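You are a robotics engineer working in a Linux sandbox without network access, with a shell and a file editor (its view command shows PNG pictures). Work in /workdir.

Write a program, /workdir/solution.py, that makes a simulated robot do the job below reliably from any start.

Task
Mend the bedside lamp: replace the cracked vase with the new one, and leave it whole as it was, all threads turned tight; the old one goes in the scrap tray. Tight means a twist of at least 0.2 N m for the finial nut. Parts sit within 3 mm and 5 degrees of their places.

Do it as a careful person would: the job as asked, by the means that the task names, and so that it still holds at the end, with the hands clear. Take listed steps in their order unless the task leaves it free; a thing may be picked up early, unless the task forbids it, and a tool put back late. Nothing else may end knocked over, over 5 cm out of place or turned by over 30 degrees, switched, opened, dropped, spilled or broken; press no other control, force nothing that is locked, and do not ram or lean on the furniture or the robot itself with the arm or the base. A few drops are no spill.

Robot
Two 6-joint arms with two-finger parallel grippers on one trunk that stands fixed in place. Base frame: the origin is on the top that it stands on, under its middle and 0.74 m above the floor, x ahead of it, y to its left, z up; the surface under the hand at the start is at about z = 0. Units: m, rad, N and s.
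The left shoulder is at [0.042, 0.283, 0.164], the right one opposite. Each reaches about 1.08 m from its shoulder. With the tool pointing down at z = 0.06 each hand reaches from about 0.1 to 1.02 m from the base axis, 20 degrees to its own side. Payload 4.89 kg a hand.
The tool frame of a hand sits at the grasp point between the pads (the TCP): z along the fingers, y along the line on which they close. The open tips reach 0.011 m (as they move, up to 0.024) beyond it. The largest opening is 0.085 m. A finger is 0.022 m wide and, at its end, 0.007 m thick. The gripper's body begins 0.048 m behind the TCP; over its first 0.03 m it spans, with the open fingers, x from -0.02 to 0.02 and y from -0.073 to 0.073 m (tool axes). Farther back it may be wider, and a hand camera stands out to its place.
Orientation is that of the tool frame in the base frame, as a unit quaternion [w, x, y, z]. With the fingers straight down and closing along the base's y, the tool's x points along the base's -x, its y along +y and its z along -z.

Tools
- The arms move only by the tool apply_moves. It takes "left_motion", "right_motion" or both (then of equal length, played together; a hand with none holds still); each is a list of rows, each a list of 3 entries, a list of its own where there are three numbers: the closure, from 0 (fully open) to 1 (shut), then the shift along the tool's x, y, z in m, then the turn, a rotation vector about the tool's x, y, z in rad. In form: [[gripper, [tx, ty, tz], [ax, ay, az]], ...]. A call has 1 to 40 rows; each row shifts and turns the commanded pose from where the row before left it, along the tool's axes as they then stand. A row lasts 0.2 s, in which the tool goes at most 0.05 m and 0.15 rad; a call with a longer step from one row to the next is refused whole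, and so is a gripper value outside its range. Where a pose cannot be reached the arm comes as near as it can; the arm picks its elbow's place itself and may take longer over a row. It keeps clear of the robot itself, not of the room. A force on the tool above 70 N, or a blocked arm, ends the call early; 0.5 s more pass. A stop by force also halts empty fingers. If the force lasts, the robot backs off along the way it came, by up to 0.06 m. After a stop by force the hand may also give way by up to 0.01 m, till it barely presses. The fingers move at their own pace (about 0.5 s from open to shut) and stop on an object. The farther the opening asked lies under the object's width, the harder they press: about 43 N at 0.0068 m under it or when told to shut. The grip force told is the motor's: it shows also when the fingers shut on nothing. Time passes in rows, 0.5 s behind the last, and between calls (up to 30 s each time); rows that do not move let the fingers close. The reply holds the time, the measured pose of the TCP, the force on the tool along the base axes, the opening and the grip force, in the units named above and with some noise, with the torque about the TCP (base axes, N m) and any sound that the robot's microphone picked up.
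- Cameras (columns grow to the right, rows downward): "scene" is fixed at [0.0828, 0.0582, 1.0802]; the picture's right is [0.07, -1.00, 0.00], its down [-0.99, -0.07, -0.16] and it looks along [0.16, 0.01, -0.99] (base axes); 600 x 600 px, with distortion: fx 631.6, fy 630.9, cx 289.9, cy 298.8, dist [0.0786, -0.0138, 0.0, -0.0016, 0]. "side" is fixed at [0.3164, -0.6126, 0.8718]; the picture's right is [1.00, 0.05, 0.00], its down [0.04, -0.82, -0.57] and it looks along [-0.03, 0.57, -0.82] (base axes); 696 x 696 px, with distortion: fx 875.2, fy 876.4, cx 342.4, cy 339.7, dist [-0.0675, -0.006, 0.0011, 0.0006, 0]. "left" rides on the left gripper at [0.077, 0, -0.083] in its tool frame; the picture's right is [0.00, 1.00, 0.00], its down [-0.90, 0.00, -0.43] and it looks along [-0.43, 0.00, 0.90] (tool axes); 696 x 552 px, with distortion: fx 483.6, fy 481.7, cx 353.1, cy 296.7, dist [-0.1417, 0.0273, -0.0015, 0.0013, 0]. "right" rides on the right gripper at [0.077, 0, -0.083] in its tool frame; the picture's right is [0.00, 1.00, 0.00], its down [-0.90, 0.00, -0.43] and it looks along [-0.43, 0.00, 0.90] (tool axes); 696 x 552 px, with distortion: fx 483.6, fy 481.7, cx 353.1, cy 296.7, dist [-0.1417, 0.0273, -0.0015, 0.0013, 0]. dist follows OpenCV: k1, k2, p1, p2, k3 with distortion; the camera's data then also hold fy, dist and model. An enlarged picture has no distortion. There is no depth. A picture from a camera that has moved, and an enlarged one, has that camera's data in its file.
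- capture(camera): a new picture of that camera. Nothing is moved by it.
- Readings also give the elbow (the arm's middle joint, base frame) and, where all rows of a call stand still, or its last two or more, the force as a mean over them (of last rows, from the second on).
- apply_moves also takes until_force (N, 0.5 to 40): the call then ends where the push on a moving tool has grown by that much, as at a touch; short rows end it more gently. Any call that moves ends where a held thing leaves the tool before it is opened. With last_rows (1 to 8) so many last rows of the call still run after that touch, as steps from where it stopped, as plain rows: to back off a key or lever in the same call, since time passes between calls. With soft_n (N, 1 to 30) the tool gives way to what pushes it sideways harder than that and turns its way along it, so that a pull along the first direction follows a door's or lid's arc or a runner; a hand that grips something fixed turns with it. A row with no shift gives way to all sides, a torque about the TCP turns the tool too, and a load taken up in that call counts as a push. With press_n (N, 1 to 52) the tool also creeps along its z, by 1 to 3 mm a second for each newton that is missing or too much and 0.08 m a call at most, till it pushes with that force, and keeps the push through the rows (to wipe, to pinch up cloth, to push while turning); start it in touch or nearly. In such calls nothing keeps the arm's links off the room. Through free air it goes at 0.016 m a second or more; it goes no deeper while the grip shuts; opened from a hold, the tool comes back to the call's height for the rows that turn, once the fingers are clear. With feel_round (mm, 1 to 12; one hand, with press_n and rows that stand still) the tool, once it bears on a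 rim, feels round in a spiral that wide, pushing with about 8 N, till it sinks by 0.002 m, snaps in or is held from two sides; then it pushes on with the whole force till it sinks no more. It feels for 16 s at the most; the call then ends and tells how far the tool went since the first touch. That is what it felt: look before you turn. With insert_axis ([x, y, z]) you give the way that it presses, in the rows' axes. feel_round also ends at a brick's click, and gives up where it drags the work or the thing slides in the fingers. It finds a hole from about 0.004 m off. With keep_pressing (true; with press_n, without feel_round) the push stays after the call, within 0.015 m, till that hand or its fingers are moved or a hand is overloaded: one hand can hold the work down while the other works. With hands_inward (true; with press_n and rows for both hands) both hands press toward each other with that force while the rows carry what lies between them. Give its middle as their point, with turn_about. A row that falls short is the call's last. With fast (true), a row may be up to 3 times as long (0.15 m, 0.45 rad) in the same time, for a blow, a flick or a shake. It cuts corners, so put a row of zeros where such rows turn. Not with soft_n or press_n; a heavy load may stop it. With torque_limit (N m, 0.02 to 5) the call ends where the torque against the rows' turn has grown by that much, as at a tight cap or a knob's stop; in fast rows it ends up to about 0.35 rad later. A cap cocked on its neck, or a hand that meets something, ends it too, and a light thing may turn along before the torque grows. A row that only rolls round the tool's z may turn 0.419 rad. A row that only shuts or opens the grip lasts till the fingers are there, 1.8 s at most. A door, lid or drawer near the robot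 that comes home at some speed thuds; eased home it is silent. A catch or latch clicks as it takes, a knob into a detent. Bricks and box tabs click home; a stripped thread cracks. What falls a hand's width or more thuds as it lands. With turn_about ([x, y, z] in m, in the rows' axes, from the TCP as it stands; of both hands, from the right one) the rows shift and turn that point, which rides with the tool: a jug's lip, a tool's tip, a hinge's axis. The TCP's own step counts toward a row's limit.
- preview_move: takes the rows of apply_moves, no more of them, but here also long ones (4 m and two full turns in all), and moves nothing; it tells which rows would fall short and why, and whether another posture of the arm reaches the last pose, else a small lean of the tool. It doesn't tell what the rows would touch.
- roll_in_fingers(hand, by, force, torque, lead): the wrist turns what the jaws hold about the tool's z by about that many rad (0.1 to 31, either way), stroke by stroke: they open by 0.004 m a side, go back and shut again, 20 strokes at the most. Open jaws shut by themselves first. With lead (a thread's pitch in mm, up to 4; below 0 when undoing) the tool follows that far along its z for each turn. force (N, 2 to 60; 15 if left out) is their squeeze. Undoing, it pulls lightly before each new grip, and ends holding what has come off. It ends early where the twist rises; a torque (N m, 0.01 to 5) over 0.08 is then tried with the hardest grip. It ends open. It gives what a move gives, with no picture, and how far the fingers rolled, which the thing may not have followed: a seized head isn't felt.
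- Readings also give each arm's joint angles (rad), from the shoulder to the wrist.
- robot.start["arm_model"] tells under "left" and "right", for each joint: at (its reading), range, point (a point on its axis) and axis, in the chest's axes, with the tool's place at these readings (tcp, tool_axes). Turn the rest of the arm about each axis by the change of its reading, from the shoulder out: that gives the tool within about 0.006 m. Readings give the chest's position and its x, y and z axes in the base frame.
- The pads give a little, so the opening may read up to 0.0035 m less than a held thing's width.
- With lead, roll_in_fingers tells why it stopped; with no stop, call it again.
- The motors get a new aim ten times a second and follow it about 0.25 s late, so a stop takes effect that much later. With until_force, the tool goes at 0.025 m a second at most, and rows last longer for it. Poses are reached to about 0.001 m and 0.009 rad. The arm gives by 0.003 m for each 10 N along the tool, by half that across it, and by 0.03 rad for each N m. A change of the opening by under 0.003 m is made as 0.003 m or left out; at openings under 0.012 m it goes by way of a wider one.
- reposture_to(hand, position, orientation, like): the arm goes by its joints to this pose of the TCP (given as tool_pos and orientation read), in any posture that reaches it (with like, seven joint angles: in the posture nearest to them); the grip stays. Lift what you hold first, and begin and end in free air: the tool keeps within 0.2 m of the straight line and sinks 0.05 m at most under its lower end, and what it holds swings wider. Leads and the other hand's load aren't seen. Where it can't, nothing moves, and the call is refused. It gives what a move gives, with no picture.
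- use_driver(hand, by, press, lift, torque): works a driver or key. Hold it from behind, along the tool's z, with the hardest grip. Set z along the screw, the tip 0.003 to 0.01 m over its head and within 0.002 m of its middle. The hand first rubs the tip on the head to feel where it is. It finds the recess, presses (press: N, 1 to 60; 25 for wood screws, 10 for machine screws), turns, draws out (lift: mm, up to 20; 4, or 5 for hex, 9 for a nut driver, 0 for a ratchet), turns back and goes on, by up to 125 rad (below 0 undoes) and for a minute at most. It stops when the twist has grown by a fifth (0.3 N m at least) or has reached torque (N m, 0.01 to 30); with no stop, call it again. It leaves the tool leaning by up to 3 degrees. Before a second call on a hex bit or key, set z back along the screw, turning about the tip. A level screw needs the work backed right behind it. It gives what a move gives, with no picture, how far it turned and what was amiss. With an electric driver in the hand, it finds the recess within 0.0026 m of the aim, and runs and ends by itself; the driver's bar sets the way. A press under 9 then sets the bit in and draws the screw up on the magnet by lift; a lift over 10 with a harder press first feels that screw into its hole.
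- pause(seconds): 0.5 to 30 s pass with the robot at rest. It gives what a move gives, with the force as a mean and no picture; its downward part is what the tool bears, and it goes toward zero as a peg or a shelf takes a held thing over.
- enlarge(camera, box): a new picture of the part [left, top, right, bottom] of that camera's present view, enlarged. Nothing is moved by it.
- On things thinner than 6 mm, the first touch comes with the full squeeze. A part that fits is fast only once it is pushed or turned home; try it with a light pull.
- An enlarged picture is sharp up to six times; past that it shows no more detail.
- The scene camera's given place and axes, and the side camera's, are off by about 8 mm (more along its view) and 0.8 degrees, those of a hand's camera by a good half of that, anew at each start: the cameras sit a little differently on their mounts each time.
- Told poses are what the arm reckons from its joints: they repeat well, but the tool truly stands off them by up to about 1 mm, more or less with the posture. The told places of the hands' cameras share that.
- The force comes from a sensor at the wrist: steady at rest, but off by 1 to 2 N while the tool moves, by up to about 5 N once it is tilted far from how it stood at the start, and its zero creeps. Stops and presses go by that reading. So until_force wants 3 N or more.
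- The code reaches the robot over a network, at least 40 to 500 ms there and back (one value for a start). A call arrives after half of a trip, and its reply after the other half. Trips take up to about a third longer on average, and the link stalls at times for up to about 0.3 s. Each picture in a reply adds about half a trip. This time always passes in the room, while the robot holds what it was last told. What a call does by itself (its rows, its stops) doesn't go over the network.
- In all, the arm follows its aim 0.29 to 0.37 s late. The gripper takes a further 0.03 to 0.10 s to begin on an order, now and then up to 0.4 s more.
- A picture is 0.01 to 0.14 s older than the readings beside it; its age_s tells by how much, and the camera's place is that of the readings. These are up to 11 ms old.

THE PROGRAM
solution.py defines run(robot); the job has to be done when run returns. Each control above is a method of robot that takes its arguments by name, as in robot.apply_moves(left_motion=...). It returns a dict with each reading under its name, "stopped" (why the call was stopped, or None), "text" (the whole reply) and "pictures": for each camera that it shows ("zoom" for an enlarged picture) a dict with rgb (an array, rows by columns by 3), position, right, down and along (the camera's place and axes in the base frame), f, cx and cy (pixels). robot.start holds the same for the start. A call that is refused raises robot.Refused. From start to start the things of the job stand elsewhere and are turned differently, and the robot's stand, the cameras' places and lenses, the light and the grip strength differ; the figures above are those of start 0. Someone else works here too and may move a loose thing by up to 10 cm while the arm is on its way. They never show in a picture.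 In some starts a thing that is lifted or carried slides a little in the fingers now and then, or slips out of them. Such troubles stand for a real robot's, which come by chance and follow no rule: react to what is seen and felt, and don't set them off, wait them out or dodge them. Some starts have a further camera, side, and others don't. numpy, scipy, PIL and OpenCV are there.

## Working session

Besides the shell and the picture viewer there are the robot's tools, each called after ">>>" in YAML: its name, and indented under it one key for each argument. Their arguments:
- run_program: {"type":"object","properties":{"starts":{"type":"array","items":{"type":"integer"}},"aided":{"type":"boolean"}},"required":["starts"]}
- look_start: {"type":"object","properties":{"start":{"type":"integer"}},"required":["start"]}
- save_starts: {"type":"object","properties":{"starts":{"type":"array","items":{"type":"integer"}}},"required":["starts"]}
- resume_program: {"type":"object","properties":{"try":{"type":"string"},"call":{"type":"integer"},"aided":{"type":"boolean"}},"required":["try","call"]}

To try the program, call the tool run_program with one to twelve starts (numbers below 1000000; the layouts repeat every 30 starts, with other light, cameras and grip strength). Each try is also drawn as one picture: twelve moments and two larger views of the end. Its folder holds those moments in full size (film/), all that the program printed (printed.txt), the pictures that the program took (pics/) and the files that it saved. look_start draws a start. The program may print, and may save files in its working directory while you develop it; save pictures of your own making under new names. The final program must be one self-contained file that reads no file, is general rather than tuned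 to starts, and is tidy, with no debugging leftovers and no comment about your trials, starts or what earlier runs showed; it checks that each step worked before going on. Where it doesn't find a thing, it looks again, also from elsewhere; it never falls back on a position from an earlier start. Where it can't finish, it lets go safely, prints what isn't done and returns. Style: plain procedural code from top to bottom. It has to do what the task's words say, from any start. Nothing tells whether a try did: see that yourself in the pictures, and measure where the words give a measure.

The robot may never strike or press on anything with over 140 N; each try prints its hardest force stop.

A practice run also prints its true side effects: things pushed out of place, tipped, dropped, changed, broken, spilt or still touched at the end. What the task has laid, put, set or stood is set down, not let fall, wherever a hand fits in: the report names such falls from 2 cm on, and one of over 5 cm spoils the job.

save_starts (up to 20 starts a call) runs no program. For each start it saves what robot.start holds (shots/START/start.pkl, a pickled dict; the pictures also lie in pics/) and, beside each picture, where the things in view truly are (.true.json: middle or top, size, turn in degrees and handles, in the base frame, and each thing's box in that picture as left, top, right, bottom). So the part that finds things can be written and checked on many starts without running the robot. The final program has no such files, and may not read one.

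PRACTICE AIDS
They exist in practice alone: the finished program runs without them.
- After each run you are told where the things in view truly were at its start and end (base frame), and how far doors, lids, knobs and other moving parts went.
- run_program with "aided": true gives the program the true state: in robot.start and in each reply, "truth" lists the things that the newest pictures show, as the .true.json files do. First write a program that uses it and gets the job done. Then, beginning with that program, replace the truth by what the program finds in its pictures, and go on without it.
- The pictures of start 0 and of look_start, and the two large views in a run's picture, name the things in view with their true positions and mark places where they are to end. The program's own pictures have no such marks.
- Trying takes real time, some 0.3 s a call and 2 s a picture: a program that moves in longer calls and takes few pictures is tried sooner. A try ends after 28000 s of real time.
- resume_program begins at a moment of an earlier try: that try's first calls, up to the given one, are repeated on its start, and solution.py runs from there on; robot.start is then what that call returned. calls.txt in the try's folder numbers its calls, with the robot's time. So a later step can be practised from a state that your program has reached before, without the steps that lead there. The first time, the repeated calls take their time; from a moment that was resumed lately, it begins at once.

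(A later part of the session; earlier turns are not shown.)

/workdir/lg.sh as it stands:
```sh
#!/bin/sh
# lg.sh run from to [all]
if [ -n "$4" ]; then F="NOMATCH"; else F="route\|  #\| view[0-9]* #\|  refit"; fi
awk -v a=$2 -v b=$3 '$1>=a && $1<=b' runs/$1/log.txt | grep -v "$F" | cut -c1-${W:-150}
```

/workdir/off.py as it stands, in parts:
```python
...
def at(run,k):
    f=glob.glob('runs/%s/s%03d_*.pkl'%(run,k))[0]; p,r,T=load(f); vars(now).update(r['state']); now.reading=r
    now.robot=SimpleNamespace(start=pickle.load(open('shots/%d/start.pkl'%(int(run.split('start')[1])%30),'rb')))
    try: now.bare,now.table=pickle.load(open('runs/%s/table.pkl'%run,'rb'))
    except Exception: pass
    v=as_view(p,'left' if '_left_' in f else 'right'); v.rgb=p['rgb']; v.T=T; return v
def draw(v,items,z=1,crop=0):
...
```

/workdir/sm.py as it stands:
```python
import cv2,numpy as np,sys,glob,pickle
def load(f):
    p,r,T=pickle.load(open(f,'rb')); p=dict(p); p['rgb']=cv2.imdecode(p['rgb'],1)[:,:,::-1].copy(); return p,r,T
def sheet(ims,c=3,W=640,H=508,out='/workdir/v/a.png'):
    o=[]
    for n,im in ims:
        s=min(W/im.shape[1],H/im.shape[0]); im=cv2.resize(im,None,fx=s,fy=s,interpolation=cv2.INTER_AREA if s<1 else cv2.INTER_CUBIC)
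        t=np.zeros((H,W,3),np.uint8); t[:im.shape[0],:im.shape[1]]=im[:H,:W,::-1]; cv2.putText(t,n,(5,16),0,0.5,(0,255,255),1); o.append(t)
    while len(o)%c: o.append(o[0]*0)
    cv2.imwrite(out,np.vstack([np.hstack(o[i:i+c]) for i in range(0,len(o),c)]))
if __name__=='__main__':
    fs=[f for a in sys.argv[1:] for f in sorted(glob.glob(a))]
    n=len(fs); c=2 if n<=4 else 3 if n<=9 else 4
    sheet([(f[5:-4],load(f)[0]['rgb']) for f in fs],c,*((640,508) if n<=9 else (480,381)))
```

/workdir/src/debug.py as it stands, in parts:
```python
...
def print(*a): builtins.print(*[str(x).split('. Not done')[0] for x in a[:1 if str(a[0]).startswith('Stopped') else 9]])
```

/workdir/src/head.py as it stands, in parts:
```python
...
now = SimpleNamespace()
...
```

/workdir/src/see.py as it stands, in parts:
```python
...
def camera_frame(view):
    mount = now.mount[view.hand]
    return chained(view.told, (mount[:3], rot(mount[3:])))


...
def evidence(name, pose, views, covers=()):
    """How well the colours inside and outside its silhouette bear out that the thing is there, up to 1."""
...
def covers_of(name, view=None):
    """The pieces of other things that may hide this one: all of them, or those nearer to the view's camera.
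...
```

```bash
cd /workdir && W=150 ./lg.sh 023_start17 240 300 | grep -v "recognise"; grep "refit" runs/023_start17/log.txt | tail -4; echo; W=140 ./lg.sh 023_start16 228 356 | grep -v "recognise"; echo; W=140 ./lg.sh 023_start19 280 360 | grep -v "recognise"
```

```text
 240.7   lower right 0.030 -> True
 243.1 > bring new vase thread
 243.1  > take_from_table new vase
 243.1   > locate right new vase
 252.7    inspect right new vase -> view31 err [-0.2, -0.1, -0.5] tilt 0
 252.7   locate  -> view31 err [-0.2, -0.1, -0.5] tilt 0
 252.7   UNREACHABLE [0.2533, 0.233, 0.0768, -1.3212, 0.68]
 252.7   UNREACHABLE [0.2533, 0.233, 0.0768, -1.3212, 0.68]
 252.7   UNREACHABLE [0.2533, 0.233, 0.0768, -1.3212, 0.68]
 252.7   approach right ([0.2533, 0.233, 0.0318, -1.3212, 0.68]) -> None
 252.7   > restage right new vase view31
 260.3    approach right ([0.2548, 0.2305, 0.0515, 1.5708, -0.3],[0.2566, 0.23, 0.0515, 1.0472, -0.3],[0.2548, 0.2337, 0.0499, 1.5708, -0.6],..43) -> 
 260.3    seen_in_place new vase (view31,view33) -> True err [-0.0, -0.0, -0.5] tilt 0
 264.4    seen_in_place new vase (view31,view33,view34) -> True err [-0.0, -0.1, -0.5] tilt 0
 271.6    still_held right -> True err [-0.3, 0.4, 0.2] tilt 0
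 271.6    > set_aside new vase right
 275.5     still_held right -> True err [-0.6, 0.4, -0.7] tilt 0
 280.5     lower right 0.030 -> True
 283.1     seen_in_place new vase (view37) -> True err [-0.8, -0.1, -0.5] tilt 0
 283.1   > locate right new vase
 291.1    inspect right new vase -> view38 err [-0.5, -0.2, -0.5] tilt 0
 291.1   locate  -> view38 err [-0.5, -0.2, -0.5] tilt 0
 297.2   approach right ([0.0065, 0.1789, 0.0318, 2.8459, 0.68],[0.006, 0.1778, 0.0318, 2.6459, 0.68],[0.0053, 0.1848, 0.0318, 3.8459, 0.68]) -> [0.00
 297.2   seen_in_place new vase (view38,view40) -> False err [-0.5, -0.2, -0.5] tilt 0
 297.2   > locate right new vase
 377.5      refit new vase score 0.81 moved 0.0
 383.6     refit new vase score 0.00 moved 0.0
 394.7      refit new vase score 0.80 moved 0.0
 401.8     refit new vase score 0.00 moved 0.0

 230.8  still_held right -> True err [-0.1, -0.4, 0.2] tilt 0
 230.8  > scrap old vase
 236.5   still_held right -> True err [0.0, -0.1, -0.1] tilt 0
 236.5   seen_in_place tray (view28) -> True
 238.3   still_held right -> True err [-0.6, -0.2, 0.0] tilt 0
 243.9   lower right 0.030 -> True
 246.5  scrap  -> False
 246.5  > take_from_table old vase
 246.5   > locate right old vase
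 270.8    inspect right old vase -> view33 err [-0.7, -0.3, -4.5] tilt 0
 270.8   locate  -> view33 err [-0.7, -0.3, -4.5] tilt 0
 282.2   approach right ([0.2838, -0.1442, 0.0318, -0.5138, 0.68],[0.2845, -0.1431, 0.0318, -0.7138, 0.68],[0.2833, -0.1453, 0.0318, -0.3138
 282.2   seen_in_place old vase (view33,view35) -> True err [-0.5, -0.7, -4.5] tilt 0
 286.5   seen_in_place old vase (view33,view35,view36) -> True err [-0.5, -0.9, -4.5] tilt 0
 292.5  still_held right -> True err [-0.7, -0.2, -3.8] tilt 0
 292.5  > scrap old vase
 294.5   still_held right -> True err [-1.1, 0.1, -4.7] tilt 0
 294.5   seen_in_place tray (view39) -> True
 296.4   still_held right -> True err [-1.0, -0.1, -4.5] tilt 1
 302.3   lower right 0.030 -> True
 304.8  scrap  -> False
 304.8  > take_from_table old vase
 304.8   > locate right old vase
 327.4    inspect right old vase -> view44 err [-0.7, -0.3, -4.5] tilt 0
 327.4   locate  -> view44 err [-0.7, -0.3, -4.5] tilt 0
 338.5   approach right ([0.2818, -0.1452, 0.0318, -0.5138, 0.68],[0.2826, -0.1442, 0.0318, -0.7138, 0.68],[0.2813, -0.1463, 0.0318, -0.3138
 338.5   seen_in_place old vase (view44,view46) -> True err [-0.5, -0.8, -4.5] tilt 0
 342.8   seen_in_place old vase (view44,view46,view47) -> True err [-0.5, -1.1, -4.5] tilt 0
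 349.9  still_held right -> True err [1.3, -1.3, -1.4] tilt 0 SLID [14.3  0.2  6.7]
 351.3  still_held right -> False err [-0.2, 2.8, 42.3] tilt 4
 351.3  > give_up_hold right
 352.8   !! MOVED old vase [0.289, -0.153, 0.048] -> [0.287, -0.157, 0.047] tilt 0
 354.0  > take_from_table old vase
 354.0   > locate right old vase

 281.4   still_held right -> True err [-0.3, 0.8, -1.2] tilt 4
 281.4   likeliest_shift () -> [0.0, 0.0, 0.0]
 289.6   lower right 0.014 -> True
 290.9   still_held right -> True err [0.0, 0.6, -1.4] tilt 4
 290.9   likeliest_shift ([0.0002, -0.0003, -0.0026]) -> [0.0, 0.0, 0.0]
 296.9   lower right 0.014 -> True
 298.2   still_held right -> True err [-0.2, 0.4, -1.4] tilt 4
 298.2   likeliest_shift ([0.0002, -0.0003, -0.0026],[0.0001, 0.0004, -0.0019]) -> [0.0, -0.0007, 0.0]
 304.4   lower right 0.014 -> True
 305.9   still_held right -> True err [-0.5, 0.3, -1.8] tilt 4
 305.9   likeliest_shift ([0.0002, -0.0003, -0.0026],[0.0001, 0.0004, -0.0019],[0.0, -0.0012, -0.0032]) -> [-0.0003, -0.0013, 0.0]
 311.3   lower right 0.014 -> True
 312.8   still_held right -> True err [-0.2, 0.9, -0.9] tilt 4
 312.8   likeliest_shift ([0.0002, -0.0003, -0.0026],[0.0001, 0.0004, -0.0019],[0.0, -0.0012, -0.0032],..4) -> [-0.0005, -0.0017, 0.0]
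 319.4   lower right 0.014 -> False
 321.2   lower right 0.192 -> True
 321.2   still_held right -> True err [-0.3, 0.3, -1.1] tilt 4
 322.6   lower right 0.176 -> True
 322.6   still_held right -> True err [0.2, 0.5, -1.7] tilt 3
 323.9   lower right 0.174 -> True
 323.9   still_held right -> True err [0.1, 0.7, -1.4] tilt 3
 325.3   lower right 0.172 -> True
 325.3   still_held right -> True err [0.2, 0.7, -1.9] tilt 3
 326.6   lower right 0.171 -> True
 326.6   still_held right -> True err [0.1, -0.2, -1.5] tilt 3
 328.1   lower right 0.169 -> True
 328.1   still_held right -> True err [-0.2, -0.1, -1.5] tilt 3
 328.1  thread  -> False
 330.6  still_held right -> True err [-0.1, -0.1, -1.8] tilt 3
 330.6  > set_aside new vase
 336.1   still_held right -> True err [0.3, -0.4, -2.1] tilt 3
 341.1   lower right 0.030 -> True
 343.6   seen_in_place new vase (view50) -> True err [-0.9, 1.2, -0.5] tilt 0
 343.6  > take_from_table new vase
 343.6   > locate right new vase
 349.7    inspect right new vase -> view51 err [0.3, -0.0, -0.5] tilt 0
 349.7   locate  -> view51 err [0.3, -0.0, -0.5] tilt 0
 356.0   approach right ([0.1994, 0.097, 0.0318, 1.257, 0.68],[0.1982, 0.0975, 0.0318, 1.057, 0.68],[0.2006, 0.0967, 0.0318, 1.457, 0.68],..
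 356.0   seen_in_place new vase (view51,view53) -> True err [0.3, -0.0, -0.5] tilt 0
```

```bash
cd /workdir && cat > t28.py <<'E'
from off import *
ims=[]
v=at('023_start17',40); n='new vase'; ims.append(('17',draw(v,[(n,now.things[n]),('foot',now.things['foot'])]))); print(camera_frame(v)[0],[(p.mean(0).round(3)) for p in covers_of(n,v)])
for k in (30,32,33):
    v=at('023_start16',k); n='old vase'; ims.append(('16 %d ev %.2f'%(k,evidence(n,now.things[n],[v])),draw(v,[(n,now.things[n])])))
sheet(ims,2)
E
python3 t28.py; W=130 ./lg.sh 023_start19 246 282 1 | grep -v "refit\|route\|view"
```

```text
[0.17  0.133 0.109] [array([0.12 , 0.18 , 0.014]), array([0.139, 0.02 , 0.035]), array([0.275, 0.1  , 0.014]), array([0.275, 0.1  , 0.121])]
 246.5     #163 r [0.3715, -0.2439, 0.0984, -0.7956, 0.6793] F[0.6, -0.6, 0.1] T0.11 w0.0851 
 246.5 > bring new vase thread
 246.5  > take_from_table new vase
 246.5   > locate right new vase
 250.7      #166 r [0.4125, 0.0434, 0.1895, 0.9697, -0.299] F[-2.4, -1.2, -1.5] T0.05 w0.0851 
 255.3      #169 r [0.3809, -0.0506, 0.1453, 1.3691, 0.5481] F[0.5, 0.6, 0.6] T-0.03 w0.0851 
 263.1     #172 r [0.3655, -0.0362, 0.0939, 1.0644, 0.6821] F[1.0, 0.6, 1.6] T0.03 w0.0851 
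 263.1   approach right ([0.3905, 0.0081, 0.0318, 1.0677, 0.68],[0.3916, 0.0076, 0.0318, 1.2677, 0.68],[0.3928, 0.0074, 0.0318, 1.
 267.4     #174 r [0.3905, 0.0077, 0.032, 1.0753, 0.6809] F[1.2, 1.0, 1.6] T0.04 w0.0851 
 268.5     #176 r [0.3904, 0.0076, 0.032, 1.066, 0.6818] F[1.2, 0.5, 1.3] T0.05 w0.0851 
 269.4     #177 r [0.3899, 0.0091, 0.032, 1.066, 0.6818] F[1.3, 1.0, 0.8] T0.03 w0.0851 
 270.2     #178 r [0.3903, 0.0077, 0.0308, 1.066, 0.6818] F[1.3, 1.2, 1.2] T0.02 w0.0851 
 272.2     #179 r [0.3903, 0.0076, 0.0311, 1.0675, 0.6747] F[0.5, 1.2, 0.6] T-0.04 w0.0540 
 273.2    #180 r [0.3902, 0.0076, 0.0514, 1.0665, 0.6741] F[0.9, 0.7, -1.1] T0.01 w0.0540 
 274.3    #181 r [0.3901, 0.0074, 0.0757, 1.0665, 0.6741] F[0.8, 1.6, -1.3] T-0.05 w0.0540 
 274.3  still_held right -> True err [-0.6, -0.6, 0.1] tilt 0
 274.3  > thread new vase
 281.4     #184 r [0.2763, -0.0068, 0.2804, 1.8111, 0.6794] F[-1.6, 0.5, -1.8] T-0.19 w0.0540 
 281.4   still_held right -> True err [-0.3, 0.8, -1.2] tilt 4
 281.4   likeliest_shift () -> [0.0, 0.0, 0.0]
```

View /workdir/v/a.png

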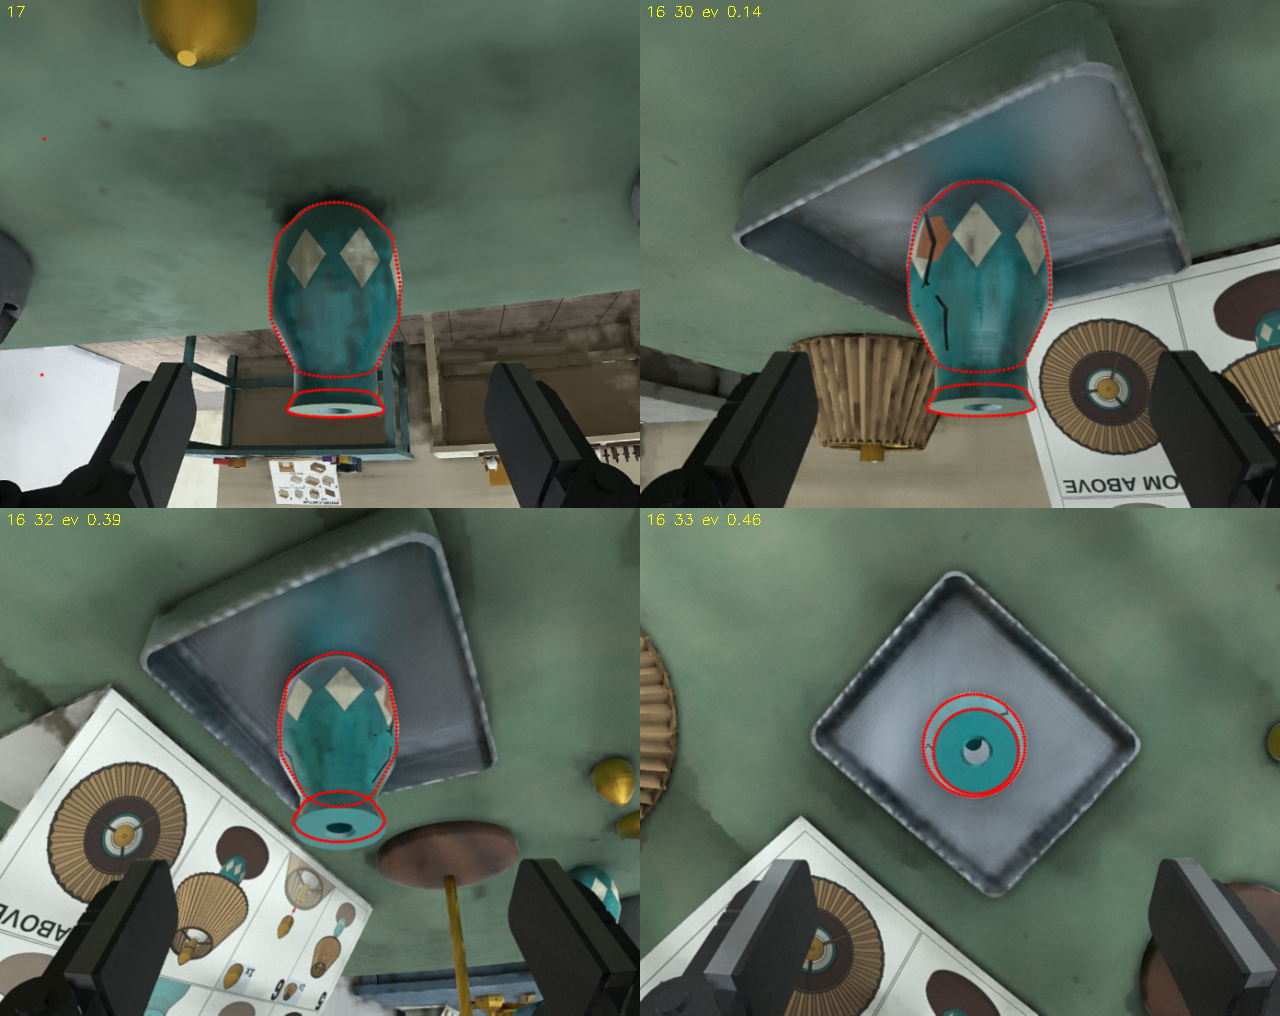

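```bash
cd /workdir && wc -l src/*.py && cat src/head.py src/shapes.py src/motion.py
```

```text
  208 src/aided.py
   26 src/collect.py
   88 src/debug.py
   18 src/drop.py
   23 src/head.py
  708 src/job.py
  137 src/motion.py
  235 src/plan.py
  336 src/see.py
   50 src/shapes.py
   10 src/x.py
    8 src/y.py
    5 src/z.py
 1852 total
from types import SimpleNamespace

import cv2
import numpy as np
from scipy.sparse.csgraph import dijkstra
from scipy.spatial import cKDTree
from scipy.spatial.transform import Rotation

UP = np.array([0.0, 0.0, 1.0])
STILL = [0.0, 0.0, 0.0]
SIDE = {"right": 1, "left": -1}
now = SimpleNamespace()
CELL = 0.004
FAR_REACHES = (0.018, 0.014, 0.01, 0.006, 0.003)
STANDOFF = 0.08
LIFT = 0.045
PITCH = 0.0015
STROKE = 5.6
GIVE = 0.0003
TIGHT = 0.2
TILTS = (-1.25, 0.72)
VANTAGES = [[(0.46, -0.36, 0.48, 0.0, -0.4), (0.36, -0.1, 0.5, 0.0, -0.4), (0.24, 0.16, 0.44, 1.2, -0.1)],
            [(0.2, 0.05, 0.45, 2.2, 0.0), (0.33, 0.1, 0.45, 0.6, 0.0), (0.42, -0.25, 0.42, 1.2, -0.2), (0.45, -0.3, 0.45, -1.8, 0.0)]]


# ---------------------------------------------------------------- the things

def lathe(*profile):
    """A convex piece as rings of points, turned from (radius, height) pairs in mm."""
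    angles = np.linspace(0, 2 * np.pi, 48, endpoint=False)
    return np.array([np.c_[r * np.cos(angles), r * np.sin(angles), np.full(48, h)] for r, h in profile]) / 1000


def loft(*profile):
    """A convex piece as rings of points, from rectangles given as (half length, half width, height) in mm."""
    square = np.linspace([(1, 1), (-1, 1), (-1, -1), (1, -1)], [(-1, 1), (-1, -1), (1, -1), (1, 1)], 24, False, axis=1)
    return np.array([np.c_[square.reshape(-1, 2) * (x, y), np.full(96, h)] for x, y, h in profile]) / 1000


VASE = [lathe((17.5, 0), (26.3, 12), (28, 32), (26.8, 47.5), (16.2, 68)), lathe((16, 79.5), (18.8, 85))]
SHAPES = {
    "foot": [lathe((65.6, 0), (65.8, 11.3), (54.5, 19.8), (15, 24)), lathe((4.6, 24), (4.7, 218))],
    "old vase": VASE,
    "new vase": VASE,
    "cap": [lathe((20.5, 0), (21, 8.8), (11, 14))],
    "diffuser": [lathe((16.2, 0), (24.1, 14.1), (24.1, 55.9), (16.2, 70))],
    "shade": [lathe((86.5, 2.7), (48.4, 82)), lathe((11.3, 80), (11.4, 96))],
    "finial": [lathe((11.5, 0), (13, 4), (13.5, 15.5), (9.7, 21.7), (1.5, 30))],
    "tray": [loft((75, 65, 0), (75, 65, 30))],
    "leaflet": [loft((96, 210, 0), (1, 210, 265))],
}
MATERIAL = {"foot": "tan", "old vase": "teal", "new vase": "teal", "cap": "brass", "diffuser": "grey", "shade": "tan",
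            "finial": "brass", "tray": "grey", "leaflet": "grey"}
SEAT = {"old vase": 0.024, "new vase": 0.024, "cap": 0.109, "diffuser": 0.123, "shade": 0.113, "finial": 0.209}
ROD_TOP = 0.219
HOLE_HEIGHT = {"shade": 0.08}
CHAMFER = 0.0024
LEANS = {"old vase": (1.6, 1.8, np.pi), "new vase": (1.6, 1.8, np.pi), "cap": (np.pi / 2, 2.5, np.pi),
         "diffuser": (np.pi / 2,), "shade": (0.25, 0.9, 2.02, np.pi), "finial": (np.pi / 2, 2.3)}

# Grips: the hand's tilt, the height on the part that is gripped, that point's x and z in the tool's axes, the opening.
# The rod rises through a part's middle, so the low parts are taken from the side, with the palm clear of it.
GRIPS = {"old vase": (0.68, 0.024, 0, 0.010, 0.085), "new vase": (0.68, 0.024, 0, 0.010, 0.085),
         "cap": (0.45, 0.005, 0.005, 0.0205, 0.075), "diffuser": (0.68, 0.026, 0, 0.008, 0.085),
         "shade": (0, 0.096, 0, 0.0125, 0.045), "finial": (0, 0.011, 0, 0.014, 0.05)}

# The hand camera's place and its line of sight between the fingers, in the tool's axes.
EYE, GAZE = np.array([0.077, 0, -0.083]), np.array([-0.36, 0, 0.93])

# The hand's body and camera as spheres (x, y, z, radius) in the tool's axes.
HAND = np.array([(0, 0.055, -0.04, 0.02), (0, -0.055, -0.04, 0.02), (0, 0.05, -0.07, 0.023), (0, -0.05, -0.07, 0.023),
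                 (0, 0, -0.08, 0.033), (0, 0, -0.115, 0.04), (0, 0, -0.16, 0.042), (0, 0, -0.2, 0.05),
                 (0.085, 0, -0.097, 0.028), (0.055, 0, -0.125, 0.02)])


# ---------------------------------------------------------------- geometry
# A hand's pose is [x, y, z, azimuth, tilt]: the fingers lean by the tilt from straight down toward the azimuth and
# close along a level line. A thing's pose is (the middle of its bottom, its axes).

def rot(vector):
    return Rotation.from_rotvec(vector).as_matrix()


def rotvec(matrix):
    return Rotation.from_matrix(matrix).as_rotvec()


def unit(v):
    return v / np.linalg.norm(v, axis=-1, keepdims=True)


def wrap(angle, period=2 * np.pi):
    return (angle + period / 2) % period - period / 2


def ramp(value, low, high):
    return np.clip((value - low) / (high - low), 0, 1)


def heading(azimuth):
    return np.stack([np.cos(azimuth), np.sin(azimuth), 0 * azimuth], -1)


def yaw_of(axes):
    return np.arctan2(axes[1, 0], axes[0, 0])


def attitude(azimuth, tilt):
    ahead, sin, cos = heading(azimuth), np.sin(tilt)[..., None], np.cos(tilt)[..., None]
    return np.stack([-cos * ahead - sin * UP, np.cross(UP, ahead), sin * ahead - cos * UP], -1)


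def frame(pose):
    return pose[..., :3], attitude(pose[..., 3], pose[..., 4])


def shifted(pose, shift):
    return pose + np.r_[shift, 0, 0]


def at_height(pose, height):
    return shifted(pose, (height - pose[2]) * UP)


def backed(pose, distance):
    return shifted(pose, -distance * frame(pose)[1][:, 2])


def chained(outer, inner):
    return outer[0] + outer[1] @ inner[0], outer[1] @ inner[1]


def relative(outer, pose):
    return outer[1].T @ (pose[0] - outer[0]), outer[1].T @ pose[1]


def in_steps(path, stride, turn):
    """The poses of a path after its first, with more between them."""
    poses = []
    for start, end in zip(path, path[1:]):
        count = max(np.linalg.norm((end - start)[:3]) / stride, np.linalg.norm((end - start)[3:]) / turn, 1)
        poses += list(np.linspace(start, end, int(np.ceil(count)) + 1)[1:])
    return np.array(poses)


# ---------------------------------------------------------------- moving

def tool_frame(hand):
    w, x, y, z = now.reading[hand + "_orientation"]
    return np.array(now.reading[hand + "_tool_pos"]), Rotation.from_quat([x, y, z, w]).as_matrix()


def where(hand):
    position, axes = tool_frame(hand)
    angles = now.reading[hand + "_joint angles"]
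    rough = SIDE[hand] * (angles[0] - angles[-1])
    azimuth = rough + wrap(np.arctan2(-axes[0, 1], axes[1, 1]) - rough)
    return np.r_[position, azimuth, np.arctan2(axes[:, 2] @ heading(azimuth), -axes[2, 2])]


def closure(opening):
    return float(np.clip(1 - opening / 0.085, 0, 1))


def as_rows(hand, poses):
    last, rows = tool_frame(hand), []
    for pose in poses:
        shift, turn = relative(last, frame(pose))
        rows.append([now.grip[hand], shift.tolist(), rotvec(turn).tolist()])
        last = frame(pose)
    return rows


def play(hand, rows, **options):
    """Plays the rows; tells whether they ran to their end."""
    for first in range(0, len(rows), 40):
        now.reading = now.robot.apply_moves(**{hand + "_motion": rows[first:first + 40]}, **options)
        now.grip[hand] = rows[first:first + 40][-1][0]
        if now.reading["stopped"] or "out of reach" in now.reading["text"]:
            return False
    return True


def move(hand, path, stride=0.04, **options):
    return play(hand, as_rows(hand, in_steps([where(hand), *path], stride, 0.13)), **options)


def settle(hand, pose):
    """Takes out what is left between the tool and the pose after a move; tells whether nothing was in the way."""
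    for _ in range(3):
        gap = pose - where(hand)
        if np.linalg.norm(gap[:3]) < 0.0005 and np.abs(gap[3:]).max() < 0.006:
            break
        if not move(hand, [pose - 0.25 * gap], 0.002, until_force=6):
            return False
    return True


def ease_to(hand, pose):
    """Goes slowly to a pose nearby; tells whether nothing was in the way."""
    return move(hand, [pose], 0.005, until_force=6) and settle(hand, pose)


def set_fingers(hand, opening):
    play(hand, [[closure(opening), STILL, STILL]] * 2)


def reachable(hand, path):
    poses = in_steps([where(hand), *path], 0.3, 0.9)
    return "short" not in now.robot.preview_move(**{hand + "_motion": as_rows(hand, poses)})["text"]
```

```bash
cd /workdir && cat src/see.py
```

```text
# ---------------------------------------------------------------- pictures

def placed(pieces, pose):
    return [piece.reshape(-1, 3) @ pose[1].T + pose[0] for piece in pieces]


def finger_pieces(hand):
    """Convex pieces that enclose the fingers and their links."""
    half = now.reading[hand + "_grip_width"] / 2
    tip = 0.0255 - 7 * half * half
    sections = [(0.012, half - 0.001, half + 0.012, tip), (0.012, half - 0.001, half + 0.012, tip - 0.04),
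                (0.02, 0.01, 0.075, -0.05)]
    corners = [[(x, y, z) for x in (-wide, wide) for y in (inner, outer)] for wide, inner, outer, z in sections]
    pieces = [np.array(corners[k:k + 2]) * (1, side, 1) for k in (0, 1) for side in (-1, 1)]
    return placed(pieces, tool_frame(hand))


def as_view(picture, hand):
    """A picture as colour ratios against the table's green, which shadows and the camera's cast leave alone."""
    logs = np.log(cv2.GaussianBlur(picture["rgb"].astype(np.float32), (0, 0), 0.8) + 6)
    colour = np.dstack([logs[..., 0] - logs[..., 1], logs[..., 2] - logs[..., 1], logs[..., 1]])
    ratios = colour[::4, ::4, :2].reshape(-1, 2)
    green = now.green.get(hand, np.array([-0.2, -0.17]))
    for radius in (0.07, 0.07) if hand in now.green else (0.17, 0.12, 0.07):
        near = np.linalg.norm(ratios - green, axis=1) < radius
        if near.mean() > 0.1:
            green = np.median(ratios[near], axis=0)
    now.green.setdefault(hand, green)
    colour[..., :2] -= green
    axes = Rotation.from_matrix(np.c_[picture["right"], picture["down"], picture["along"]]).as_matrix()
    return SimpleNamespace(colour=colour, focal=(picture["f"], picture["fy"]), middle=(picture["cx"], picture["cy"]),
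                           dist=picture["dist"], hand=hand, told=(picture["position"], axes), fingers=finger_pieces(hand))


def look(hand):
    return as_view(now.robot.capture(camera=hand)["pictures"][hand], hand)


def camera_frame(view):
    mount = now.mount[view.hand]
    return chained(view.told, (mount[:3], rot(mount[3:])))


def rays(view, points):
    """Points in the camera's undistorted image coordinates."""
    position, axes = camera_frame(view)
    local = (points - position) @ axes
    return (local[..., :2] / np.maximum(local[..., 2:], 0.005)).astype(np.float32)


def pixels(view, points):
    x, y = np.moveaxis(np.clip(rays(view, points), -1.3, 1.3), -1, 0)
    k1, k2, p1, p2, k3 = view.dist
    r2 = x * x + y * y
    scale = 1 + r2 * (k1 + r2 * (k2 + r2 * k3))
    u = x * scale + 2 * p1 * x * y + p2 * (r2 + 2 * x * x)
    v = y * scale + p1 * (r2 + 2 * y * y) + 2 * p2 * x * y
    return view.focal[0] * u + view.middle[0], view.focal[1] * v + view.middle[1]


def covered(view, points, pieces):
    """Which points lie within the outline of one of the convex pieces."""
    flat = rays(view, points)
    result = np.zeros(flat.shape[:-1], bool)
    for piece in pieces:
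        hull = cv2.convexHull(rays(view, piece))[:, 0]
        near = ((flat > hull.min(0)) & (flat < hull.max(0))).all(-1) & ~result
        inward = (np.roll(hull, -1, 0) - hull)[:, ::-1] * (-1, 1)
        result[near] = (flat[near] @ inward.T > (inward * hull).sum(1)).all(-1)
    return result


def colours(view, points, covers=()):
    """The colours at a two-dimensional array of points, and which of the points the camera has in sight."""
    u, v = pixels(view, points)
    height, width = view.colour.shape[:2]
    shown = (u > 1) & (u < width - 2) & (v > 1) & (v < height - 2)
    shown[shown] = ~covered(view, points[shown], [*view.fingers, *covers])
    return cv2.remap(view.colour, u.astype(np.float32), v.astype(np.float32), cv2.INTER_LINEAR), shown


def likeness(colour, material):
    """How much colours look like a material, from 0 to 1."""
    red, blue = colour[..., 0], colour[..., 1]
    if material == "table":
        return ramp(np.hypot(red, blue), 0.17, 0.09)
    if material == "teal":
        return ramp(blue - red, 0.15, 0.35) * ramp(red, 0.0, -0.15)
    if material == "brass":
        return ramp(red - blue, 0.5, 0.8) * ramp(blue, -0.1, -0.3)
    if material == "tan":
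        return ramp(red, 0.25, 0.38) * ramp(red - blue, 0.25, 0.4)
    return ramp(red + blue, 0.12, 0.24) * ramp(np.abs(red - blue), 0.4, 0.25)


# ---------------------------------------------------------------- fitting shapes to pictures

def outline(view, pieces):
    """Points along the outlines of the convex pieces as this camera sees them, with their outward normals."""
    eye = camera_frame(view)[0]
    points, normals = [], []
    for piece in pieces:
        corners = piece[cv2.convexHull(rays(view, piece), returnPoints=False)[:, 0]]
        sides = np.roll(corners, -1, 0) - corners
        lengths = np.linalg.norm(np.cross(sides, unit(corners - eye)), axis=1) + 1e-9
        ends = np.cumsum(lengths)
        places = np.linspace(0, ends[-1], int(250 * np.sqrt(ends[-1])), endpoint=False)
        side = np.searchsorted(ends, places)
        points.append(corners[side] + sides[side] * (1 - (ends[side] - places) / lengths[side])[:, None])
        normals.append(unit(np.cross(sides[side], points[-1] - eye)))
    return np.vstack(points), np.vstack(normals)


def edges(view, points, normals, reach, covers):
    """How far out along each normal the picture's edge lies, how much to trust that, and whether it is in sight."""
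    reach = np.maximum(reach, 0.01 * np.linalg.norm(points - camera_frame(view)[0], axis=1))
    offsets = np.linspace(-1.25, 1.25, 41)
    colour, shown = colours(view, points[:, None] + (normals * reach[:, None])[:, None] * offsets[:, None], covers)
    sums = np.cumsum(np.dstack([colour * [1, 1, 0.3], likeness(colour, "table"), shown]), axis=1)
    means = (sums[:, 4:] - sums[:, :-4]) / 4
    inside, outside, middles = means[:, :-5], means[:, 5:], offsets[5:-4]
    step = np.linalg.norm((outside - inside)[..., :3], axis=2) * (np.minimum(inside, outside)[..., 4] > 0.9)
    best = np.argmax(np.sqrt(step) * (1.5 + outside[..., 3] - inside[..., 3]) * (1 - 0.4 * middles ** 2), axis=1)
    rows = np.arange(len(points))
    around = np.clip(best[:, None] + np.arange(-3, 4), 1, len(middles) - 2)
    best = around[rows, np.argmax(step[rows[:, None], around], axis=1)]
    before, peak, after = (step[rows, best + k] for k in (-1, 0, 1))
    shift = np.clip((after - before) / (2 * np.maximum(2 * peak - before - after, 1e-6)), -1, 1)
    sighted = shown[:, 16:25].all(1)
    return (middles[best] + shift * 0.0625) * reach, ramp(peak, 0.04, 0.16) * sighted, sighted


def fit(pieces, pose, views, spread, reaches, covers=(), calibrate=False, basis=np.eye(3)):
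    """Shifts and turns a shape till its outline lies on the pictures' edges.

    The spread tells how free each of its six motions is, along and about the basis. With calibrate, the camera's mount
    is solved for as well. Gives the pose and the share of the outline in sight that found its edge."""
    spread = np.r_[spread, [0.006 * calibrate] * 3, [0.012 * calibrate] * 3]
    moved = np.zeros(12)
    for reach in reaches:
        found = []
        for view in views:
            eye, axes = camera_frame(view)
            points, normals = outline(view, placed(pieces, pose))
            slopes = np.c_[normals @ basis, np.cross(points - pose[0], normals) @ basis,
                           -normals @ axes, np.cross(normals, points - eye) @ axes]
            found.append((slopes * spread, *edges(view, points, normals, reach, covers)))
        slopes, gaps, trust, sighted = (np.concatenate(part) for part in zip(*found))
        step = np.zeros(12)
        for scale in reach * np.array([1.0, 0.7, 0.5, 0.35, 0.25, 0.25]):
            weights = trust / (1 + ((gaps - slopes @ step) / scale) ** 2) ** 2 / (3 * scale) ** 2
            step = np.linalg.solve(slopes.T * weights @ slopes + np.eye(12), slopes.T @ (weights * gaps) - moved)
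        match = trust[np.abs(gaps - slopes @ step) < 0.6 * reach].sum() / max(sighted.sum(), 30)
        moved += step
        step *= spread
        pose = pose[0] + basis @ step[:3], rot(basis @ step[3:6]) @ pose[1]
        now.mount[views[0].hand] += step[6:]
    return pose, match


def evidence(name, pose, views, covers=()):
    """How well the colours inside and outside its silhouette bear out that the thing is there, up to 1."""
    shape, gains = SHAPES[name], []
    pieces = placed(shape + [np.stack([lower[-1], upper[0]]) for lower, upper in zip(shape, shape[1:])], pose)
    for view in views:
        points, normals = outline(view, pieces)
        depths = np.array([-0.007, -0.0035, 0.0035, 0.007])
        samples = points[:, None] + normals[:, None] * depths[:, None]
        colour, shown = colours(view, samples, covers)
        own = likeness(colour, MATERIAL[name]) - likeness(colour, "table")
        gains += list((own @ -np.sign(depths) / 4)[shown.all(1) & ~covered(view, samples[:, 2:], pieces).any(1)])
    return sum(gains) / max(len(gains), 30)


def hole_shows(pose, view):
    """1 if the finial's dark hole is where this pose turns it to the camera, -1 if not, 0 if it is turned away."""
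    colour, shown = colours(view, lathe((2.5, 0), (9, 0)) @ pose[1].T + pose[0])
    hole, rim = colour[..., 2].mean(1)
    facing = pose[1][:, 2] @ unit(pose[0] - camera_frame(view)[0]) > 0.35
    return (2 * ramp(rim - hole, 0.1, 0.6) - 1) * (facing and shown.all())


# ---------------------------------------------------------------- finding things

def cells(height):
    xs, ys = np.arange(-0.2, 0.9, CELL), np.arange(-0.9, 0.9, CELL)
    return np.stack(np.meshgrid(xs, ys, [height], indexing="ij"), -1)[:, :, 0]


def chart_table(views):
    """Adds to the chart where bare table is to be seen, and how far the table reaches."""
    bare = now.bare > 0
    for view in views:
        colour, shown = colours(view, cells(0))
        bare |= shown & (likeness(colour, "table") > 0.5)
    bare = cv2.morphologyEx(cv2.medianBlur(bare.astype(np.uint8), 5), cv2.MORPH_OPEN, np.ones((5, 5), np.uint8))
    _, labels, stats, _ = cv2.connectedComponentsWithStats(bare)
    if len(stats) > 1:
        now.bare = (labels == 1 + np.argmax(stats[1:, cv2.CC_STAT_AREA])).astype(np.uint8)
        now.table = cv2.fillConvexPoly(0 * now.bare, cv2.convexHull(cv2.findNonZero(now.bare)), 1)
        now.wall = cells(0)[now.bare > 0, 0].max()


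def resting(name, place, yaw=0.0, lean=0.0):
    """The pose of a thing that rests on the table with its body's middle over the place, leaning toward the yaw."""
    axes = rot(yaw * UP) @ rot([0, lean, 0])
    pieces = placed(SHAPES[name], (np.zeros(3), axes))
    return np.r_[(place - pieces[0].mean(0))[:2], -np.vstack(pieces)[:, 2].min() * (lean > 0)], axes


def likely_places(name, views, height, yaws, covers):
    """Places and yaws where a patch of the thing's size and colour lies at this height with table round it."""
    grid = cells(height)
    own, table, seen = np.zeros((3, *grid.shape[:2]), np.float32)
    for view in views:
        colour, shown = colours(view, grid, covers)
        shown &= now.table > 0
        own += shown * likeness(colour, MATERIAL[name])
        table += shown * likeness(colour, "table")
        seen += shown
    patch, scores = SHAPES[name][0].reshape(-1, 3), []
    if name == "leaflet":
        patch = np.minimum(patch, (-0.06, 1, 1))  # Only its front edge lies on the table in every picture.
    for yaw in yaws:
        corners = (patch @ rot(yaw * UP).T)[:, 1::-1] / CELL
        half = int(np.abs(corners).max()) + 8
        whole = cv2.fillConvexPoly(np.zeros((2 * half + 1,) * 2), cv2.convexHull((corners + half).round().astype(np.int32)), 1)
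        inner, ring = cv2.erode(whole, np.ones((3, 3))), cv2.dilate(whole, np.ones((13, 13))) - cv2.dilate(whole, np.ones((3, 3)))
        means = [cv2.filter2D(values / np.maximum(seen, 1), -1, part / part.sum())
                 / np.maximum(cv2.filter2D(np.minimum(seen, 1), -1, part / part.sum()), 0.85)
                 for values, part in ((own, inner), (table, inner), (table, ring))]
        scores.append(means[0] * (0.3 + means[2]) * (1 - means[1]))
    scores, found = np.array(scores), []
    while len(found) < 3 and scores.max() > 0.1:
        k, i, j = np.unravel_index(np.argmax(scores), scores.shape)
        found.append((grid[i, j], yaws[k]))
        scores[:, np.linalg.norm(grid - grid[i, j], axis=2) < half * CELL] = 0
    return found


def pieces_of(names):
    return [piece for name in names for piece in placed(SHAPES[name], now.things[name])]


def middle_of(pieces):
    points = np.vstack(pieces)
    return (points.max(0) + points.min(0)) / 2


def centre(name):
    return middle_of(pieces_of([name]))


def upright(pose):
    return pose[1][2, 2] > 0.99


def lies_on(name, other):
    """Whether a thing's middle is over the tray or the lamp's foot."""
    footprint = cv2.convexHull(pieces_of([other])[0][:, :2].astype(np.float32))
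    return cv2.pointPolygonTest(footprint, centre(name)[:2].tolist(), False) > 0


def covers_of(name, view=None):
    """The pieces of other things that may hide this one: all of them, or those nearer to the view's camera.

    A part of another colour may lie in the tray or on the lamp's foot; then those don't count against it."""
    pieces = []
    for other in now.things.keys() - {name}:
        beneath = other in ("tray", "foot") and name in SEAT and MATERIAL[other] != MATERIAL[name]
        pieces += pieces_of([other])[int(beneath and (view is None or lies_on(name, other))):]
    if view is None:
        return pieces
    eye = camera_frame(view)[0]
    return [piece for piece in pieces if np.linalg.norm(piece.mean(0) - eye) < np.linalg.norm(centre(name) - eye)]


def refit(name, pose, views, covers, reaches=(0.008, 0.005, 0.003, 0.002, 0.0015), free=False):
    """Fits a thing, at its height and lean unless it is free. Gives its pose and how well the pictures bear it out."""
    turning = 0.0 if name in SEAT and upright(pose) else 0.3
    spread = [0.02, 0.02, 0.02, 0.3, 0.3, 0.3] if free else [0.03, 0.03, 0, 0, 0, turning]
    pose, match = fit(SHAPES[name], pose, views, spread, reaches, covers)
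    hole = np.mean([hole_shows(pose, view) for view in views]) if name == "finial" else 0
    return pose, 0.7 * evidence(name, pose, views, covers) + 0.3 * match + 0.2 * hole


def fits_at(name, views, covers, place, facing, bottom, leans):
    """Scores and poses from fitting the thing round the place: upright, and at each lean turned every way."""
    fits = []
    for lean in (0.0, *leans):
        for yaw in np.arange(12) * np.pi / 6 if 0 < lean < 3 else [facing]:
            origin, axes = resting(name, place, yaw, lean)
            pose, score = refit(name, (origin + bottom * UP, axes), views, covers, FAR_REACHES)
            fits.append((score - 0.03 * (lean > 0), pose))
    return fits


def best_first(fits):
    return sorted(fits, key=lambda entry: -entry[0])


def recognise(name, views, bottoms=(0.0,), leans=()):
    """The pose at which the pictures show the thing, or None. It stands upright at one of these heights, unless leans
    are given: then it may also lie at those, or be propped on something."""
    covers, fits = covers_of(name), []
    facings = {"tray": np.arange(-1.6, 1.6, 0.1), "leaflet": np.arange(-0.7, 0.7, 0.05)}.get(name, [0.0])
    for bottom in bottoms:
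        height = bottom + (0.0 if name == "leaflet" else 0.4 * SHAPES[name][0][-1, 0, 2])
        found = [entry for place, facing in likely_places(name, views, height, facings, covers)
                 for entry in fits_at(name, views, covers, place, facing, bottom, leans)]
        for score, pose in best_first(found)[:2 if leans else 1]:
            for slide in (np.arange(-0.18, 0.19, 0.03) if name == "leaflet" else [0.0]) if score < 0.7 else []:
                place = middle_of(placed(SHAPES[name], pose)) + slide * pose[1][:, 1]
                found += fits_at(name, views, covers, place, yaw_of(pose[1]), bottom, leans)
        fits += found
    for _, pose in best_first(fits)[:6] if leans else []:
        pose, score = refit(name, pose, views, covers, (0.018, *FAR_REACHES), free=True)
        fits.append((score - 0.1, pose))
    score, pose = best_first(fits)[0] if fits else (0, None)
    return pose if score > (0.42 if leans else 0.35) else None


def recognise_loose(name, views):
    """A part that may have fallen anyhow. The shade may hang on the lamp."""
    return recognise(name, views, (0.0, 0.1) if name == "shade" else (0.0,), LEANS[name])


def with_spokes(pose, view):
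    """The shade's pose, turned by the least that puts its x axis on one of its three spokes."""
    turns = np.radians(np.arange(-60, 60, 0.5))
    spokes = heading(turns[:, None] + np.arange(3) * 2 * np.pi / 3)[:, :, None] * np.linspace(0.018, 0.04, 12)[:, None]
    colour, shown = colours(view, (spokes.reshape(len(turns), -1, 3) + 0.082 * UP) @ pose[1].T + pose[0])
    brass = (likeness(colour, "brass") * shown).sum(1)
    return pose[0], pose[1] @ rot(turns[np.argmax(np.convolve(np.tile(brass, 3), np.hanning(15), "same")[240:480])] * UP)
```

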